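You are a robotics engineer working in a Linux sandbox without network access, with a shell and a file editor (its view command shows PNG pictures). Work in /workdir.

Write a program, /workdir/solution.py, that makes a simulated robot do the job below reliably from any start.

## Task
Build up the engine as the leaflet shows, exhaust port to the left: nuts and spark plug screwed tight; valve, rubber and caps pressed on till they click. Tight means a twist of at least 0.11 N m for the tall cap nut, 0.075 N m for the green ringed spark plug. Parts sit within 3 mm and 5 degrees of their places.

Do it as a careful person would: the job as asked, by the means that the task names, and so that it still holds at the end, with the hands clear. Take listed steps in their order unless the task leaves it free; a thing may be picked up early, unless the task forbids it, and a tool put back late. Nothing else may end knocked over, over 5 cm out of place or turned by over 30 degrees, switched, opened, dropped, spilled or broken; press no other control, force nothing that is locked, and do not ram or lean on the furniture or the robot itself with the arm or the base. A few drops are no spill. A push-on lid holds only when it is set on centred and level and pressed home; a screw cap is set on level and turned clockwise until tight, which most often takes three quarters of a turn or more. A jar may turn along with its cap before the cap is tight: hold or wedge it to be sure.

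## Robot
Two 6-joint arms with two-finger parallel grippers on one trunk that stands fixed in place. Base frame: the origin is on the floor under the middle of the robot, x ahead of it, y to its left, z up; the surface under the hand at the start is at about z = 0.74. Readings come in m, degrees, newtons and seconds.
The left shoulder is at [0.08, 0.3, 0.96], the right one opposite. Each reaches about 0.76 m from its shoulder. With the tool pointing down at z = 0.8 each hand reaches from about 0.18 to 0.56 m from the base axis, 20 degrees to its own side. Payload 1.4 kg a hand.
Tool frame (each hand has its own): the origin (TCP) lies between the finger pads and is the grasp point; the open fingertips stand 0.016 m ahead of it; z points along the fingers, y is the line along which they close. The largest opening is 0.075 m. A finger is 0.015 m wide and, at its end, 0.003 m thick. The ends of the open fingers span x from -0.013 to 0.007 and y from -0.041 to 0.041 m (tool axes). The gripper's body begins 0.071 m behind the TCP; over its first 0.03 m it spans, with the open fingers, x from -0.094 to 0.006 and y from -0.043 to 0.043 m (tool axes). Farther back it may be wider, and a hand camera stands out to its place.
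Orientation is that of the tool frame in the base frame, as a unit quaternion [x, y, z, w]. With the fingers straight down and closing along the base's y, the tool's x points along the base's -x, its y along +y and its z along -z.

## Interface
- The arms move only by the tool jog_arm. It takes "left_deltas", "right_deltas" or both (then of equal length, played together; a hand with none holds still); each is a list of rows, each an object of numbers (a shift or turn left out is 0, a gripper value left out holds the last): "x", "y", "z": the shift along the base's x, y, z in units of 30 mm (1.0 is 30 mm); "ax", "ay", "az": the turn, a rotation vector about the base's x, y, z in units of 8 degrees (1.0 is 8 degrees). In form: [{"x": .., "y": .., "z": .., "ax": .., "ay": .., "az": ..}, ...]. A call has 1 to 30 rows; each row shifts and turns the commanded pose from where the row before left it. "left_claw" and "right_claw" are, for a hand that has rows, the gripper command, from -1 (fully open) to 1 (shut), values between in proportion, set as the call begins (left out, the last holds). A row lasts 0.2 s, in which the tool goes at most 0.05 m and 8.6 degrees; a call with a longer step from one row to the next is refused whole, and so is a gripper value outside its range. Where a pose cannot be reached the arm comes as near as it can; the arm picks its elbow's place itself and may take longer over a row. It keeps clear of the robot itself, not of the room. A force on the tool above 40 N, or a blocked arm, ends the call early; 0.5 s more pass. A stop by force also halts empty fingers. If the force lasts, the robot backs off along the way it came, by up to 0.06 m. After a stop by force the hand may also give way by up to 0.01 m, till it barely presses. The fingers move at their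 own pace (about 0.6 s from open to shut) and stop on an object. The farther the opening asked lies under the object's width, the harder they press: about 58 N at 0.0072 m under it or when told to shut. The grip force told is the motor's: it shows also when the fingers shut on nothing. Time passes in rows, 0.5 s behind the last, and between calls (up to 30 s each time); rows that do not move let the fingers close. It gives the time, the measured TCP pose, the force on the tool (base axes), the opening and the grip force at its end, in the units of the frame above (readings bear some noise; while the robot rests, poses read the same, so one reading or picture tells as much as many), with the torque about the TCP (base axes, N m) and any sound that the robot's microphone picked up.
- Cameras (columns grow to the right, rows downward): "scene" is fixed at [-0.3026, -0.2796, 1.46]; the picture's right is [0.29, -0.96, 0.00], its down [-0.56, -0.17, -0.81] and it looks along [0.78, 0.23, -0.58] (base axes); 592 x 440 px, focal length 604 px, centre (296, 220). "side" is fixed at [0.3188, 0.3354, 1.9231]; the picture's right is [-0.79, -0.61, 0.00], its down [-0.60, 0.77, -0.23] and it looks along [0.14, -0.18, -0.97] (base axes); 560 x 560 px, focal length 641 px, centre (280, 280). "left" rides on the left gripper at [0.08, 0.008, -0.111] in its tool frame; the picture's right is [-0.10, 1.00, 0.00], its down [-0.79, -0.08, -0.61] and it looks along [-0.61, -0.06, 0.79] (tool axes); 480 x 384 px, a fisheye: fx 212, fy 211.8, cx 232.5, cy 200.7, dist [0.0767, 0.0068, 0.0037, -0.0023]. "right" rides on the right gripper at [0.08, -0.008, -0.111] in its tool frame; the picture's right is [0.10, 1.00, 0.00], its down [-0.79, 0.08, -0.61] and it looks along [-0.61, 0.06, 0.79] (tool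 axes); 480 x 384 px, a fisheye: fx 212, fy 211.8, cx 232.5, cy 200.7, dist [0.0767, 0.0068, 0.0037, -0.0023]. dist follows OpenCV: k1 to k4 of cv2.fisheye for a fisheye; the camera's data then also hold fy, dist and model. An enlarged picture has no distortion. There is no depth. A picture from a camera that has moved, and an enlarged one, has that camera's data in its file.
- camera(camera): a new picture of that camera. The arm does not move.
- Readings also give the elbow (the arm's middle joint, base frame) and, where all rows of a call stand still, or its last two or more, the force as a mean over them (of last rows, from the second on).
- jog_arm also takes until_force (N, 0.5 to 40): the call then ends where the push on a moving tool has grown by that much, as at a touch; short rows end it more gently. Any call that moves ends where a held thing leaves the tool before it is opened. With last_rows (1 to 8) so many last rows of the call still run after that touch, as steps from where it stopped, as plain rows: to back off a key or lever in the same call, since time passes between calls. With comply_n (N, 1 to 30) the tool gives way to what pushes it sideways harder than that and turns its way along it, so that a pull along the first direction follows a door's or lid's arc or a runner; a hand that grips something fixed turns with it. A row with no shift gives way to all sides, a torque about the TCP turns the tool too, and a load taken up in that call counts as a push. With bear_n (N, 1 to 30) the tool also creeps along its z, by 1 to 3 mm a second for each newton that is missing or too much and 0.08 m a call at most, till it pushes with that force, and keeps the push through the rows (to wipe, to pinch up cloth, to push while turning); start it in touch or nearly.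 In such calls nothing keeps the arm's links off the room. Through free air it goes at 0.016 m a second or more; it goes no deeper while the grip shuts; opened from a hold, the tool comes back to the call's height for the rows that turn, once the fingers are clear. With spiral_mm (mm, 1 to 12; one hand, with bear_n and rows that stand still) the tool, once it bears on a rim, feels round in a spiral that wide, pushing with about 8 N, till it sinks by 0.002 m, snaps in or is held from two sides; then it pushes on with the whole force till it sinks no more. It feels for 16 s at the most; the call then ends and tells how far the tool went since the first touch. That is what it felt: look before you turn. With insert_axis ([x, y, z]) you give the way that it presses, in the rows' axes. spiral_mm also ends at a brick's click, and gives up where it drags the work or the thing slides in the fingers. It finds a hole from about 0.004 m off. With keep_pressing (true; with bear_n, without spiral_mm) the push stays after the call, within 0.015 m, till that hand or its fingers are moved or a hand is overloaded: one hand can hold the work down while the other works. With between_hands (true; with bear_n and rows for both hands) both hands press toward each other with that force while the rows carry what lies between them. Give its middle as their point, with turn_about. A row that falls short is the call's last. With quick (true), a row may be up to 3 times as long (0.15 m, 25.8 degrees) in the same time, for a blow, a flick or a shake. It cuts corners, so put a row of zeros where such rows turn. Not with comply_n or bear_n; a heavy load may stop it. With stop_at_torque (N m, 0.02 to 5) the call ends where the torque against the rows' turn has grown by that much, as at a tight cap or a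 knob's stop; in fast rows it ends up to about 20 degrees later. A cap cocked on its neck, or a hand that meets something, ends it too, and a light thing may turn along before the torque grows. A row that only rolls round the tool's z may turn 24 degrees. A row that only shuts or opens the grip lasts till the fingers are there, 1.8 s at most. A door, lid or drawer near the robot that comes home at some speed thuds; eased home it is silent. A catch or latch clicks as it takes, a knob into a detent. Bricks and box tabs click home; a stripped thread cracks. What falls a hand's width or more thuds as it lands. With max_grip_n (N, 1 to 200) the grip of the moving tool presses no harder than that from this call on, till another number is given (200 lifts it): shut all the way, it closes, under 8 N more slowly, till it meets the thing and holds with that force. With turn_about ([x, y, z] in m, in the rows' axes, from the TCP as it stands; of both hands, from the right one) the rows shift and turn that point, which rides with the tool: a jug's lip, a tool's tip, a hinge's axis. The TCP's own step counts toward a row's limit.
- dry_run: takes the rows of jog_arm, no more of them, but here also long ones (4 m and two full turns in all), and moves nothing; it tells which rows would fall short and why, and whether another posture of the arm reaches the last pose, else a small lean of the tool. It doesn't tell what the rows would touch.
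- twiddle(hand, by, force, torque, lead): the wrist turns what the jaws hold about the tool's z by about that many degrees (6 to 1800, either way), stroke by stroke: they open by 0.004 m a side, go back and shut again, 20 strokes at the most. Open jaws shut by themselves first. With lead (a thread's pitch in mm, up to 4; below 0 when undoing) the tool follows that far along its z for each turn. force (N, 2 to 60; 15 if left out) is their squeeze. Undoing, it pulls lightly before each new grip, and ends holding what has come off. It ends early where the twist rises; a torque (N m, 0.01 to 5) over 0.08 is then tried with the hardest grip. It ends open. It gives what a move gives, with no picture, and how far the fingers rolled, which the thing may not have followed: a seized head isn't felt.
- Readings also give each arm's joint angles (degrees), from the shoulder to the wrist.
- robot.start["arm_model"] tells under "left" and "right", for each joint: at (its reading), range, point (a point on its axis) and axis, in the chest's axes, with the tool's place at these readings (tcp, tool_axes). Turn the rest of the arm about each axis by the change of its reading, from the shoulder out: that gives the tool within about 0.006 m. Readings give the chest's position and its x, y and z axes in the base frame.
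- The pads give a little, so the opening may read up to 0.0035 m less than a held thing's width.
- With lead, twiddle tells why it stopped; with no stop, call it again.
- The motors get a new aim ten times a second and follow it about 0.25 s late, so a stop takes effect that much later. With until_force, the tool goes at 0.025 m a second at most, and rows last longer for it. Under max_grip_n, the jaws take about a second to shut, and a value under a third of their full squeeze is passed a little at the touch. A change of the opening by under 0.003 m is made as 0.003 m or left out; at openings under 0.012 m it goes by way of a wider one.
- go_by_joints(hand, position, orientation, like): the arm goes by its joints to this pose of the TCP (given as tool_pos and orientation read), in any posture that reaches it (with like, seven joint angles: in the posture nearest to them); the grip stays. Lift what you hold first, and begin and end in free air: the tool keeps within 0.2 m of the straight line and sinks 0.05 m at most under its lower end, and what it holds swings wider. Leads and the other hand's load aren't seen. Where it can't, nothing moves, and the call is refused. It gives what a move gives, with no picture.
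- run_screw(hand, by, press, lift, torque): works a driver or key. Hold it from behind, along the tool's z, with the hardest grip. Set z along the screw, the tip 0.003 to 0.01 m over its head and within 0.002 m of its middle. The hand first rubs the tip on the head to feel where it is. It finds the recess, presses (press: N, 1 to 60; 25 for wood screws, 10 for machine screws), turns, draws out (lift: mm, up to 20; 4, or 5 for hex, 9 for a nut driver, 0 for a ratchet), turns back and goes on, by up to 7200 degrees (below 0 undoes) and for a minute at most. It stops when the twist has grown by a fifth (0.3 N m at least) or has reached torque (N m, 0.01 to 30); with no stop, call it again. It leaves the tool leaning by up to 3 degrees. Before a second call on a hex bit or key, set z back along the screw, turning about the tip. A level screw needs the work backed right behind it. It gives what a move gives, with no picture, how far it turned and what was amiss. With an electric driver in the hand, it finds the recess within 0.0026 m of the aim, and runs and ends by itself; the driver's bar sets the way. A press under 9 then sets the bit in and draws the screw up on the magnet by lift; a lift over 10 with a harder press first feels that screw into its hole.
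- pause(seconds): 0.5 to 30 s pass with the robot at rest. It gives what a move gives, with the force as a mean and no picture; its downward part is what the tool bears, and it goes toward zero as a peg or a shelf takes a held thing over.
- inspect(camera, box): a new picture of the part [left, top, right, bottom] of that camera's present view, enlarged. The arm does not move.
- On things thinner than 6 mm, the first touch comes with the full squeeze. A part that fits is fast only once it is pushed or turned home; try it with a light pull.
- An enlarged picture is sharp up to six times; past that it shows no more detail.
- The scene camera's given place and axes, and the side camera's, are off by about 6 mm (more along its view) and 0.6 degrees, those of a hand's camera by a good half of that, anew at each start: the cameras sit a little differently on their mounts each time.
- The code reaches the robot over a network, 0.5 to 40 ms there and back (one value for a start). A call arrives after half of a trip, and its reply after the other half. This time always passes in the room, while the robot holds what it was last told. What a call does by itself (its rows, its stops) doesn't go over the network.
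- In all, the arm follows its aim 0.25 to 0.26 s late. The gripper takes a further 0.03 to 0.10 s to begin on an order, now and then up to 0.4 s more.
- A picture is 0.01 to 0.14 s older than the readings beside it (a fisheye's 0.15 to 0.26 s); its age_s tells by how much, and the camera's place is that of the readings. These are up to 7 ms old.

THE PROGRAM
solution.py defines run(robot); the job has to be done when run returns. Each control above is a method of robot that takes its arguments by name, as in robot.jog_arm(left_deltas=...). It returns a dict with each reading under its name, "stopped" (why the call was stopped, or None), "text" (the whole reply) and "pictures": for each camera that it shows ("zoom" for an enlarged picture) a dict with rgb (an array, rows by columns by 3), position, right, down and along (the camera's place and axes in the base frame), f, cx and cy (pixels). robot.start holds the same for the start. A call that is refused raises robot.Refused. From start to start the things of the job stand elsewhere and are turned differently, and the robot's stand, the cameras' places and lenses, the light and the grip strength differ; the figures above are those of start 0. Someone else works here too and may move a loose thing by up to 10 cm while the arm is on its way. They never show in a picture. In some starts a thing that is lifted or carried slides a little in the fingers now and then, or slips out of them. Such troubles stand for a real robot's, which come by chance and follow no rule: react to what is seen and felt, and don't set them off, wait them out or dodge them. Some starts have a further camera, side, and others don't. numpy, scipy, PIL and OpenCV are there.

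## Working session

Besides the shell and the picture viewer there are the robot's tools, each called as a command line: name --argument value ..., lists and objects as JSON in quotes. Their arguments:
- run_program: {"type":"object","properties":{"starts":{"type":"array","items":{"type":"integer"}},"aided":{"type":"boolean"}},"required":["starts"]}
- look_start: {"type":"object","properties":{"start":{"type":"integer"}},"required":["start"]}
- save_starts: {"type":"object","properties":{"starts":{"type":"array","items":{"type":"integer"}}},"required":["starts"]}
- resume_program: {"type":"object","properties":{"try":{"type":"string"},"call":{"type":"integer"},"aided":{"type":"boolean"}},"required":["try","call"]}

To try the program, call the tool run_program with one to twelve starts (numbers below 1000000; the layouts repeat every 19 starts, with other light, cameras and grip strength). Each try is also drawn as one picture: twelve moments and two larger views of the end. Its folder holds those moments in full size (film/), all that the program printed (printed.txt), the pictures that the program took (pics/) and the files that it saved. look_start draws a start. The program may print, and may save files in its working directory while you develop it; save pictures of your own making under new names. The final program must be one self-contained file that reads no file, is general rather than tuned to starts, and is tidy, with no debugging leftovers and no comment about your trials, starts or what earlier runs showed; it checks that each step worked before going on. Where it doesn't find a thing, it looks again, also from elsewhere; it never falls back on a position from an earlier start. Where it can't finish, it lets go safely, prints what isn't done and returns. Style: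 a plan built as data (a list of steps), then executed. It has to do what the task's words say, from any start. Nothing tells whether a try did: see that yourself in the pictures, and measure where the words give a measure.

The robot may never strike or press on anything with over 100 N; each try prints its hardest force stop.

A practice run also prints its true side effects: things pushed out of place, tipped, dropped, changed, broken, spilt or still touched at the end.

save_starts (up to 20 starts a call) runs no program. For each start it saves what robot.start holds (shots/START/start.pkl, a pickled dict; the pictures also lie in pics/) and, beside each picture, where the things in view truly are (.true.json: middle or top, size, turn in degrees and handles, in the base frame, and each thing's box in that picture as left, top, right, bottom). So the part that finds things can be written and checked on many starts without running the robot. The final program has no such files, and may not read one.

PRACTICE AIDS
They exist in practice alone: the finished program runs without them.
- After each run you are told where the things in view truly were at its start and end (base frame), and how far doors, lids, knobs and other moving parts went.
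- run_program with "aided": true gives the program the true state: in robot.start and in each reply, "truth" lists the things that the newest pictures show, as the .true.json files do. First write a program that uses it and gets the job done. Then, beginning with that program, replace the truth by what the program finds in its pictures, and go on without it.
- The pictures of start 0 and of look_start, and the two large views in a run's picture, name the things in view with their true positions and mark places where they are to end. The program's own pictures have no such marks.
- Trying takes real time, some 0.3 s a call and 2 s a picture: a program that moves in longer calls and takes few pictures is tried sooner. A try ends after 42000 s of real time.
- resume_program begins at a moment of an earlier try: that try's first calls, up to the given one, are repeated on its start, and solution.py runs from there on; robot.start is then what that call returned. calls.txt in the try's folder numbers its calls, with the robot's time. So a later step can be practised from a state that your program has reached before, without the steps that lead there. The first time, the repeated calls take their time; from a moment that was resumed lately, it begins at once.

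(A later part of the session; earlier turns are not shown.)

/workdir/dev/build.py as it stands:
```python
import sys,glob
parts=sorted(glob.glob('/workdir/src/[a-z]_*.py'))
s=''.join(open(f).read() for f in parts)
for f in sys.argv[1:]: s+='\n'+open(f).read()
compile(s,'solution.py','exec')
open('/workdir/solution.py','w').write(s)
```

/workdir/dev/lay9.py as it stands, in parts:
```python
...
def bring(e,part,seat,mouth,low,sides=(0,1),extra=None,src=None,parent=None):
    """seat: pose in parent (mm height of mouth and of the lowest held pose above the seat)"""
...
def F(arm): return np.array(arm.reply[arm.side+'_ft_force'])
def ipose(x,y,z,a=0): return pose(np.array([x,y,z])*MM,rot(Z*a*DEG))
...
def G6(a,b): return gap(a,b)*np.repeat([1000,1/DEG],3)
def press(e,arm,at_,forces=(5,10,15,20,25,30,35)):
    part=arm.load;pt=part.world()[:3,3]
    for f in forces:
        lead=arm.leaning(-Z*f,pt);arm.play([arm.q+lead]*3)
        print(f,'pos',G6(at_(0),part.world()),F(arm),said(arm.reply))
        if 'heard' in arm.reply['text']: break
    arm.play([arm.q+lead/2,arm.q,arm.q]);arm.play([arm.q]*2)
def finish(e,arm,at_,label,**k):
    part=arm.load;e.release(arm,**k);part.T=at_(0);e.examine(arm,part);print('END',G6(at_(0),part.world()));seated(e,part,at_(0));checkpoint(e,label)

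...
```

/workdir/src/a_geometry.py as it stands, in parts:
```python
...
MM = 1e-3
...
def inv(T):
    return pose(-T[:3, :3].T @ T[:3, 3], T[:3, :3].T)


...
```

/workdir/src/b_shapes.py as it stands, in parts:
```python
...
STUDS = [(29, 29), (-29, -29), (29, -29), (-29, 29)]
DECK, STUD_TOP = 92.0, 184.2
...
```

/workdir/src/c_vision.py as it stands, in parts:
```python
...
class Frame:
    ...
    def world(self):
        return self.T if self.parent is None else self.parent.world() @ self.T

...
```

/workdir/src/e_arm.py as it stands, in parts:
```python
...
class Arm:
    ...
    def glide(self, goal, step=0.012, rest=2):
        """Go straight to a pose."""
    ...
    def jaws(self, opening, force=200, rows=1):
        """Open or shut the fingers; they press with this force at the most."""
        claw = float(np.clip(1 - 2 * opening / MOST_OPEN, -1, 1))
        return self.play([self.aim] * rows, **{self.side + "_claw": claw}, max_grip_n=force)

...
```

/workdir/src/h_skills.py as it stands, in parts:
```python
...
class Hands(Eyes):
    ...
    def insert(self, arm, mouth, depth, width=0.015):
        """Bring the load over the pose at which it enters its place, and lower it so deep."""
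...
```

resume_program --try "024_start9" --call 195

```text
start 9: the program ran to its end; ended at 224 s after 2 calls; force stops 0; side effects: none; picture: runs/026_start9/film.png
truly, at the start (base frame, m): base gasket middle [0.32, 0.125, 0.755], turned -105.0 degrees; copper head gasket middle [0.351, 0.241, 0.755], turned -105.0 degrees; finned barrel middle [0.511, 0.103, 0.777], turned 93.0 degrees; cylinder head middle [0.511, 0.3, 0.756], turned -16.0 degrees; hollow dowel middle [0.662, 0.052, 0.748], turned -68.0 degrees; hollow dowel middle [0.408, -0.37, 0.748], turned -119.0 degrees; thick washer middle [0.308, -0.025, 0.756], turned -90.0 degrees; thick washer middle [0.308, -0.075, 0.756], turned -90.0 degrees; thick washer middle [0.308, -0.125, 0.756], turned -90.0 degrees; thick washer middle [0.308, -0.175, 0.756], turned -90.0 degrees; tall cap nut middle [0.392, -0.057, 0.752], turned 65.0 degrees; tall cap nut middle [0.405, -0.104, 0.747], turned -170.0 degrees; tall cap nut middle [0.35, -0.125, 0.761], turned -90.0 degrees; tall cap nut middle [0.293, -0.274, 0.747], turned -171.0 degrees; green ringed spark plug middle [0.586, -0.253, 0.75], turned -114.0 degrees; plug cap middle [0.474, -0.322, 0.75], turned -133.0 degrees
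truly, at the end (base frame, m): base gasket middle [0.32, 0.125, 0.755], turned -105.0 degrees; copper head gasket middle [0.351, 0.241, 0.755], turned -105.0 degrees; finned barrel middle [0.511, 0.103, 0.777], turned 93.0 degrees; cylinder head middle [0.511, 0.3, 0.756], turned -16.0 degrees; hollow dowel middle [0.662, 0.052, 0.748], turned -68.0 degrees; hollow dowel middle [0.408, -0.37, 0.748], turned -119.0 degrees; thick washer middle [0.308, -0.025, 0.756], turned -90.0 degrees; thick washer middle [0.308, -0.075, 0.756], turned -90.0 degrees; thick washer middle [0.308, -0.125, 0.756], turned -90.0 degrees; thick washer middle [0.308, -0.175, 0.756], turned -90.0 degrees; tall cap nut middle [0.392, -0.057, 0.752], turned 65.0 degrees; tall cap nut middle [0.405, -0.104, 0.747], turned -170.0 degrees; tall cap nut middle [0.35, -0.125, 0.761], turned -90.0 degrees; tall cap nut middle [0.293, -0.274, 0.747], turned -171.0 degrees; green ringed spark plug middle [0.586, -0.253, 0.75], turned -114.0 degrees; plug cap middle [0.474, -0.322, 0.75], turned -133.0 degrees
  File "solution.py", line 1190, in travel
    raise Trouble(f"the {self.side} arm did not get through: {trouble}")
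<run_path>.Trouble: the right arm did not get through: None
```

```bash
cd /workdir/runs/026_start9; cut -c1-200 log.txt
```

```text
resumed /workdir/runs/024_start9/ck_221.4_195.pkl 219.7 [ -0.1  -0.2  -0.1 -47.9 -16.1 -82. ]
plan dowel cost 1.02 cpu 0.2 [('right', 'lean 48', 24, [0.03, 0.03, 0.09], 1.0)]
Traceback (most recent call last):
  File "solution.py", line 1966, in run
    try: script(ROBOT,restore())
         ~~~~~~^^^^^^^^^^^^^^^^^
  File "solution.py", line 2029, in script
    part=P[name];arm,at_=bring(e,part,ipose(x,y,87),STUD_TOP-87,6)
                         ~~~~~^^^^^^^^^^^^^^^^^^^^^^^^^^^^^^^^^^^^
  File "solution.py", line 1997, in bring
    e.take(m,part)
    ~~~~~~^^^^^^^^
  File "solution.py", line 1784, in take
    arm.travel(arm.postures(shifted(part.T @ grasp, rise))[0], rest=3)
    ~~~~~~~~~~^^^^^^^^^^^^^^^^^^^^^^^^^^^^^^^^^^^^^^^^^^^^^^^^^^^^^^^^
  File "solution.py", line 1190, in travel
    raise Trouble(f"the {self.side} arm did not get through: {trouble}")
<run_path>.Trouble: the right arm did not get through: None
```

```bash
cd /workdir/runs; wc -l 02[2-6]_start9/calls.txt; paste <(cut -d' ' -f1,2,4 024_start9/calls.txt) <(cut -d' ' -f2,4 026_start9/calls.txt) | awk '{print $0, $2-$4}' | sed -n '1p;20p;43p;60p;79p;100p;110p;120,140p;150p;170p;190p;195p'
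```

```text
   80 022_start9/calls.txt
   79 023_start9/calls.txt
  313 024_start9/calls.txt
  195 025_start9/calls.txt
  197 026_start9/calls.txt
  864 total
1 2.0 jog_arm	2.0 jog_arm 0
20 21.3 inspect	21.3 inspect 0
43 50.0 inspect	50.0 inspect 0
60 74.6 jog_arm	74.6 jog_arm 0
79 93.3 jog_arm	93.3 jog_arm 0
100 117.8 jog_arm	117.8 jog_arm 0
110 125.1 jog_arm	125.1 jog_arm 0
120 136.8 jog_arm	136.8 jog_arm 0
121 138.0 jog_arm	138.0 jog_arm 0
122 139.2 jog_arm	139.2 jog_arm 0
123 140.3 jog_arm	140.3 jog_arm 0
124 141.4 jog_arm	141.4 jog_arm 0
125 143.1 jog_arm	143.1 jog_arm 0
126 145.5 jog_arm	145.5 jog_arm 0
127 147.5 jog_arm	147.5 jog_arm 0
128 148.4 jog_arm	148.4 jog_arm 0
129 149.4 jog_arm	149.4 jog_arm 0
130 151.8 jog_arm	151.8 jog_arm 0
131 153.9 jog_arm	153.9 jog_arm 0
132 154.0 inspect	154.0 inspect 0
133 155.0 jog_arm	155.0 jog_arm 0
134 155.8 go_by_joints	155.8 go_by_joints 0
135 159.2 jog_arm	159.2 jog_arm 0
136 159.2 inspect	159.2 inspect 0
137 160.4 jog_arm	160.4 jog_arm 0
138 162.2 jog_arm	162.2 jog_arm 0
139 163.3 jog_arm	163.3 jog_arm 0
140 164.5 jog_arm	164.5 jog_arm 0
150 176.9 jog_arm	176.9 jog_arm 0
170 196.7 jog_arm	196.7 jog_arm 0
190 215.8 jog_arm	215.8 jog_arm 0
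195 221.4 inspect	219.7 inspect 1.7
```

```bash
cd /workdir/dev; cat > exp12.py <<'E'
def script(robot,e):
    P=e.P
    part=P['rubber'];arm,at_=bring(e,part,ipose(0,0,34),10,0,extra=steep,parent=P['valve'])
    e.insert(arm,lambda:at_(10),7*MM)
    arm.jaws(0,200,rows=3);press(e,arm,at_);finish(e,arm,at_,'rubber')
    for name,(x,y) in zip(('d0','d1'),STUDS):
        part=P[name];arm,at_=bring(e,part,ipose(x,y,87),STUD_TOP-87,6)
        e.insert(arm,lambda:at_(STUD_TOP-87),7*MM)
        print(arm.glide(at_(6)@inv(part.T),step=.006),G6(at_(0),part.world()),F(arm))
        finish(e,arm,at_,name,rise=.1,margin=1.5*MM)
E
python3 build.py harness.py lay9.py exp12.py
```

```text
(no output)
```

resume_program --try "024_start9" --call 132

```text
start 9: the program ran to its end; ended at 259 s after 104 calls; force stops 1, the hardest at 48 N; side effects: none; picture: runs/027_start9/film.png
truly, at the start (base frame, m): base gasket middle [0.32, 0.125, 0.755], turned -105.0 degrees; copper head gasket middle [0.351, 0.241, 0.755], turned -105.0 degrees; finned barrel middle [0.511, 0.103, 0.777], turned 93.0 degrees; cylinder head middle [0.511, 0.3, 0.756], turned -16.0 degrees; hollow dowel middle [0.662, 0.052, 0.748], turned -68.0 degrees; hollow dowel middle [0.408, -0.37, 0.748], turned -119.0 degrees; thick washer middle [0.308, -0.025, 0.756], turned -90.0 degrees; thick washer middle [0.308, -0.075, 0.756], turned -90.0 degrees; thick washer middle [0.308, -0.125, 0.756], turned -90.0 degrees; thick washer middle [0.308, -0.175, 0.756], turned -90.0 degrees; tall cap nut middle [0.392, -0.057, 0.752], turned 65.0 degrees; tall cap nut middle [0.405, -0.104, 0.747], turned -170.0 degrees; tall cap nut middle [0.35, -0.125, 0.761], turned -90.0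 degrees; tall cap nut middle [0.293, -0.274, 0.747], turned -171.0 degrees; green ringed spark plug middle [0.586, -0.253, 0.75], turned -114.0 degrees; plug cap middle [0.474, -0.322, 0.75], turned -133.0 degrees
truly, at the end (base frame, m): base gasket middle [0.32, 0.125, 0.755], turned -105.0 degrees; copper head gasket middle [0.351, 0.241, 0.755], turned -105.0 degrees; finned barrel middle [0.511, 0.103, 0.777], turned 93.0 degrees; cylinder head middle [0.511, 0.3, 0.756], turned -16.0 degrees; hollow dowel middle [0.662, 0.052, 0.748], turned -68.0 degrees; hollow dowel middle [0.519, -0.119, 0.835], turned -57.0 degrees; thick washer middle [0.308, -0.025, 0.756], turned -90.0 degrees; thick washer middle [0.308, -0.075, 0.756], turned -90.0 degrees; thick washer middle [0.308, -0.125, 0.756], turned -90.0 degrees; thick washer middle [0.308, -0.175, 0.756], turned -90.0 degrees; tall cap nut middle [0.392, -0.057, 0.752], turned 65.0 degrees; tall cap nut middle [0.405, -0.104, 0.747], turned -170.0 degrees; tall cap nut middle [0.35, -0.125, 0.761], turned -90.0 degrees; tall cap nut middle [0.293, -0.274, 0.747], turned -171.0 degrees; green ringed spark plug middle [0.586, -0.253, 0.75], turned -114.0 degrees; plug cap middle [0.474, -0.322, 0.75], turned -133.0 degrees
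  File "solution.py", line 1214, in glide
    raise Trouble(f"the {self.side} arm cannot reach")
<run_path>.Trouble: the left arm cannot reach
```

```bash
cd /workdir/runs/027_start9; cut -c1-200 log.txt
```

```text
resumed /workdir/runs/024_start9/ck_153.9_132.pkl 152.0 [ -0.2  -0.3   0.1  -2.7  -3.7 -15. ]
plan rubber cost 0.20 cpu 0.1 [('right', 'lean 8', 51, [0.09, 0.0, 0.1], 1.0)]
examine rubber 0.91 [ 0.96 -0.65  1.25] [-0.66 -0.11 13.05]
settle [ 0.54 -0.13  0.02  0.07 -0.05 -0.08]
grip 35.20 30.30
load rubber 0.96 [-0.49 -0.02 -0.48] [ 0.03 -0.11 -0.02] sd [0.51 0.23 0.58]
watched True
load rubber 0.94 [-0.   -0.03  0.16] [ 0.02  0.27 -0.  ] sd [0.51 0.23 0.58]
line up [0.96 0.76 0.45 0.34 0.   0.  ] [ 1.01 -1.08 -2.44] part [ 0.97 -0.01 -1.46] sd [0.18 0.1  0.2 ]
off [2.59 1.53] height 0.57 [-0.66  0.07  0.29]
   step [ 0.    0.   -0.54  0.    0.    1.05] share [ nan  nan 0.89  nan  nan 0.76] boost [1.1 1.1 1.1 1.1 1.1 1.1]
line up [0.94 0.38 0.71 0.36 0.   0.  ] [-0.02 -1.24  0.41] part [-0.15 -0.05  0.21] sd [0.16 0.09 0.18]
off [-1.61  1.21] height 5.14 [-0.34  1.25  1.14]
   step [ 0.37  0.    0.    0.    0.   -2.05] share [0.97  nan  nan  nan  nan 1.  ] boost [1.1 1.1 1.1 1.1 1.1 1.1]
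line up [0.95 0.34 0.79 0.38 0.   0.  ] [-0.81  0.68  1.29] part [-0.47  0.06  0.65] sd [0.14 0.08 0.16]
off [-0.17 -0.75] height 5.84 [ 0.2   1.16 -1.45]
   step [ 0.    0.13  0.    0.    0.   -0.72] share [ nan 0.71  nan  nan  nan 0.99] boost [1.1 1.1 1.1 1.1 1.1 1.1]
line up [0.95 0.41 0.77 0.39 0.   0.  ] [-0.57 -0.44  0.96] part [ 0.22 -0.04 -0.17] sd [0.14 0.08 0.16]
off [-0.09 -0.46] height 6.14 [-0.01  1.17 -2.2 ]
   step [ 0.    0.18  0.    0.    0.   -0.3 ] share [ nan 3.14  nan  nan  nan 0.98] boost [1.1 1.1 1.1 1.1 1.1 1.1]
line up [0.95 0.38 0.77 0.39 0.   0.  ] [ 0.77  0.1  -0.22] part [ 0.45 -0.03 -0.72] sd [0.14 0.08 0.16]
off [-0.25 -0.48] height 2.42 [ 0.18  0.42 -2.6 ]
   step [ 0.    0.    0.    0.    0.   -0.31] share [ nan  nan  nan  nan  nan 1.28] boost [1.1  0.97 1.1  1.1  1.1  1.1 ]
line up [0.95 0.36 0.85 0.38 0.   0.  ] [ 0.17  0.01 -0.09] part [-0.34  0.06  0.49] sd [0.14 0.08 0.16]
off [-0.89 -0.24] height 1.84 [ 0.17  0.36 -3.03]
   step [-0.17 -0.3   0.38  0.    0.    1.99] share [0.3  0.05 1.76  nan  nan 0.93] boost [1.1  0.97 1.1  1.1  1.1  1.1 ]
line up [0.95 0.34 0.81 0.38 0.   0.  ] [ 0.11 -0.94  0.03] part [-0.22  0.03  0.32] sd [0.16 0.09 0.18]
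off [0.85 0.27] height -1.07 [ 0.2  -0.16 -1.14]
   step [-0.13 -0.48  0.    0.    0.    1.58] share [0.75 0.18  nan  nan  nan 0.89] boost [1.24 1.09 0.97 1.1  1.1  1.1 ]
line up [0.96 0.33 0.84 0.38 0.   0.  ] [-0.1  -0.05  0.11] part [-0.1  -0.04  0.19] sd [0.16 0.09 0.19]
off [0.36 0.23] height -0.62 [0.08 0.02 0.4 ]
   step [ 0.   -0.42  0.    0.    0.    0.31] share [ nan 0.04  nan  nan  nan 0.96] boost [1.24 1.24 0.97 1.1  1.1  1.1 ]
line up [0.95 0.35 0.82 0.38 0.   0.  ] [ 0.05 -0.07 -0.11] part [ 0.12  0.01 -0.19] sd [0.16 0.09 0.19]
off [0.3  0.16] height -0.39 [0.27 0.11 0.91]
   step [ 0.   -0.39  0.    0.    0.    0.  ] share [ nan 1.89  nan  nan  nan  nan] boost [1.24 1.4  0.97 1.1  1.1  1.1 ]
line up [0.96 0.33 0.81 0.38 0.   0.  ] [ 0.03 -0.07 -0.34] part [ 0.05 -0.   -0.13] sd [0.16 0.09 0.18]
off [0.18 0.32] height 4.38 [0.3 0.8 0.9]
line up [0.94 0.35 0.85 0.39 0.   0.  ] [ 0.03 -0.27  0.46] part [ 0.19  0.01 -0.25] sd [0.16 0.09 0.18]
lowered [-1.33 -0.19 -4.46 -0.65  0.48 -1.06]
5 pos [-1.49 -0.16  2.63 -0.63  0.76 -1.08] [0.2 0.2 4.6] t: 192.2 / stops so far: 1, the hardest at 48 N stopped=None
10 pos [-1.68 -0.18  1.88 -0.67  0.85 -1.05] [-0.1  0.6  7.5] t: 193.3 / stops so far: 1, the hardest at 48 N stopped=None
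15 pos [-1.74 -0.2   0.7  -0.69  0.93 -1.05] [-1.  -0.6 13.1] t: 194.5 / stops so far: 1, the hardest at 48 N stopped=None
20 pos [-1.65 -0.85 -0.49 -0.8   0.97 -1.1 ] [ 0.1  0.5 18.9] t: 195.6 / stops so far: 1, the hardest at 48 N stopped=None
25 pos [-2.36 -0.65 -3.78 -0.74  1.13 -1.11] [-0.1  0.1 23. ] t: 196.8 / heard: snap, snap / stops so far: 1, the hardest at 48 N stopped=None
examine rubber 0.90 [-0.44 -0.48  0.01] [ -0.87   0.16 -11.72]
END [ -0.44  -0.48   0.01  -0.87   0.16 -11.72]
CK call 191 t 204 cpu 3 rubber
plan dowel cost 1.02 cpu 0.2 [('right', 'lean 48', 24, [0.03, 0.03, 0.09], 1.0)]
examine dowel 0.91 [3.17 0.4  2.79] [-0.49 -0.68 -0.11]
settle [ 0.7  -0.7  -0.89 -0.   -0.03 -0.05]
   step [ 0.5   0.    0.    0.    1.1  -0.59] share [0.71  nan  nan  nan 0.65 1.3 ] boost [1.24 1.23 0.97 1.1  1.1  1.1 ]
settle [-0.41  0.15 -0.47  0.4   0.03 -0.18]
grip 9.00 36.70
load dowel 0.94 [ 0.18 -0.21 -0.79] [ 0.45  0.63 -1.11] sd [1.08 0.38 0.16]
watched True
load dowel 0.93 [ 0.12 -0.05 -0.11] [-0.23 -0.45  0.47] sd [1.07 0.38 0.17]
line up [0.81 0.83 0.78 0.9  0.92 0.84] [ 0.12  0.24 -0.23] part [ 1.43  0.91 -1.33] sd [0.48 0.2  0.06]
off [1.34 2.18] height 2.22 [ 3.25 -0.81  0.3 ]
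   step [-0.68  0.5   0.   -0.7  -2.61  0.  ] share [1.07 1.55  nan 0.7  0.94  nan] boost [1.24 1.23 0.97 1.1  1.1  1.1 ]
line up [0.95 0.96 0.99 0.92 0.95 0.86] [ 0.24 -2.09  0.08] part [-1.21 -1.03  0.88] sd [0.37 0.18 0.06]
off [-0.72  2.15] height -0.11 [ 0.27 -2.93  0.95]
   step [ 0.   -0.39  0.36  0.   -1.12 -2.59] share [ nan 0.09 0.69  nan 0.8  0.91] boost [1.24 1.23 0.97 1.1  1.1  1.1 ]
line up [0.94 0.94 0.98 0.93 0.97 0.86] [-0.14 -0.6  -0.15] part [-0.48  0.    0.69] sd [0.41 0.18 0.08]
off [-0.94  0.67] height -0.04 [-2.33  0.92 -1.84]
   step [ 0.82 -0.76  0.    0.    2.37  1.8 ] share [1.02 0.85  nan  nan 0.81 0.82] boost [1.24 1.39 0.97 1.1  1.1  1.1 ]
line up [0.95 0.94 0.93 0.9  0.91 0.87] [-0.41 -0.02 -0.2 ] part [-0.52  0.04  0.65] sd [0.4  0.19 0.07]
off [ 0.66 -1.97] height 1.75 [-0.45  0.69 -0.83]
   step [-0.24  0.    0.    0.    0.    0.  ] share [0.71  nan  nan  nan  nan  nan] boost [1.24 1.39 0.97 1.1  1.1  1.1 ]
line up [0.96 0.91 0.97 0.9  0.97 0.87] [ 0.16 -1.2   0.08] part [-0.02  0.07  0.14] sd [0.4  0.19 0.08]
off [-0.28  0.76] height 1.61 [-0.9   1.21 -0.59]
   step [ 0.    0.    0.    0.   -0.26  0.  ] share [ nan  nan  nan  nan 0.63  nan] boost [1.24 1.39 0.97 1.1  1.1  1.1 ]
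line up [0.96 0.97 0.96 0.91 0.91 0.87] [-0.43  0.57  0.06] part [ 0.03 -0.11 -0.07] sd [0.4  0.2  0.08]
off [ 0.13 -0.14] height 1.93 [-1.07  0.88 -0.61]
line up [0.92 0.9  0.95 0.94 0.99 0.85] [0.2  0.56 0.76] part [ 0.71  0.25 -0.64] sd [0.44 0.2  0.06]
lowered [-0.63 -0.02 -7.09 -2.17  0.43  0.9 ]
None [ 0.39  1.56  7.97  0.05 -0.46  0.52] [1.1 0.6 4. ]
examine dowel 0.89 [0.47 1.64 0.83] [ 0.76 -0.57 11.99]
END [ 0.47  1.64  0.83  0.76 -0.57 11.99]
CK call 232 t 250 cpu 5 d0
plan dowel cost 2.01 cpu 0.0 [('left', 'lean 48', 24, [-0.03, -0.03, 0.09], 1.0)]
examine dowel 0.86 [-5.58 -2.85 -0.99] [ 0.08  0.08 -7.85]
Traceback (most recent call last):
  File "solution.py", line 1966, in run
    try: script(ROBOT,restore())
         ~~~~~~^^^^^^^^^^^^^^^^^
  File "solution.py", line 2032, in script
    part=P[name];arm,at_=bring(e,part,ipose(x,y,87),STUD_TOP-87,6)
                         ~~~~~^^^^^^^^^^^^^^^^^^^^^^^^^^^^^^^^^^^^
  File "solution.py", line 1997, in bring
    e.take(m,part)
    ~~~~~~^^^^^^^^
  File "solution.py", line 1788, in take
    arm.glide(shifted(goal, rise * 0.6), rest=0)
    ~~~~~~~~~^^^^^^^^^^^^^^^^^^^^^^^^^^^^^^^^^^^
  File "solution.py", line 1214, in glide
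    raise Trouble(f"the {self.side} arm cannot reach")
<run_path>.Trouble: the left arm cannot reach
```

```bash
cd /workdir; ls; wc -l src/*.py dev/*.py
```

```text
dev
pics
runs
shots
solution.py
src
start0
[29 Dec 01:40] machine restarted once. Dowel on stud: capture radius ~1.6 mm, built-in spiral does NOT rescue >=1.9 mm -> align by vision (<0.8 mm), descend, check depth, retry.
dev/lay9.py: hard-coded layout 9 + plan() helper for physics tests. src/h_skills.py: take / line_up / insert.
   272 src/a_geometry.py
   260 src/b_shapes.py
   244 src/c_vision.py
   153 src/d_linkage.py
   396 src/e_arm.py
   185 src/f_start.py
   230 src/g_parts.py
   164 src/h_skills.py
    13 dev/an3.py
    22 dev/an3b.py
    13 dev/an3c.py
     7 dev/an4.py
    20 dev/an5.py
     6 dev/build.py
    31 dev/calib1.py
    14 dev/calib2.py
    16 dev/calib3.py
    40 dev/calib4.py
    34 dev/calib5.py
    52 dev/calib6.py
    32 dev/engdef.py
    39 dev/exp1.py
    27 dev/exp10.py
    13 dev/exp11.py
    10 dev/exp12.py
    15 dev/exp2.py
    35 dev/exp3.py
    36 dev/exp4.py
    29 dev/exp5.py
    30 dev/exp6.py
    34 dev/exp7.py
    28 dev/exp8.py
    22 dev/exp9.py
    65 dev/exp_base.py
    23 dev/grip1.py
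    12 dev/grip2.py
    45 dev/grip3.py
    63 dev/harness.py
    34 dev/kin0.py
    55 dev/lay9.py
    76 dev/lib.py
     9 dev/mock.py
    13 dev/mont.py
    27 dev/off.py
    75 dev/parts1.py
    17 dev/parts2.py
    12 dev/parts3.py
    19 dev/parts4.py
    10 dev/parts5.py
     5 dev/rec.py
    14 dev/t1.py
    13 dev/t10.py
     4 dev/t11.py
     6 dev/t12.py
    10 dev/t13.py
    12 dev/t2.py
    27 dev/t3.py
    12 dev/t4.py
    12 dev/t5.py
    14 dev/t6.py
     7 dev/t7.py
    10 dev/t8.py
     7 dev/t9.py
    26 dev/tri.py
  3256 total
```

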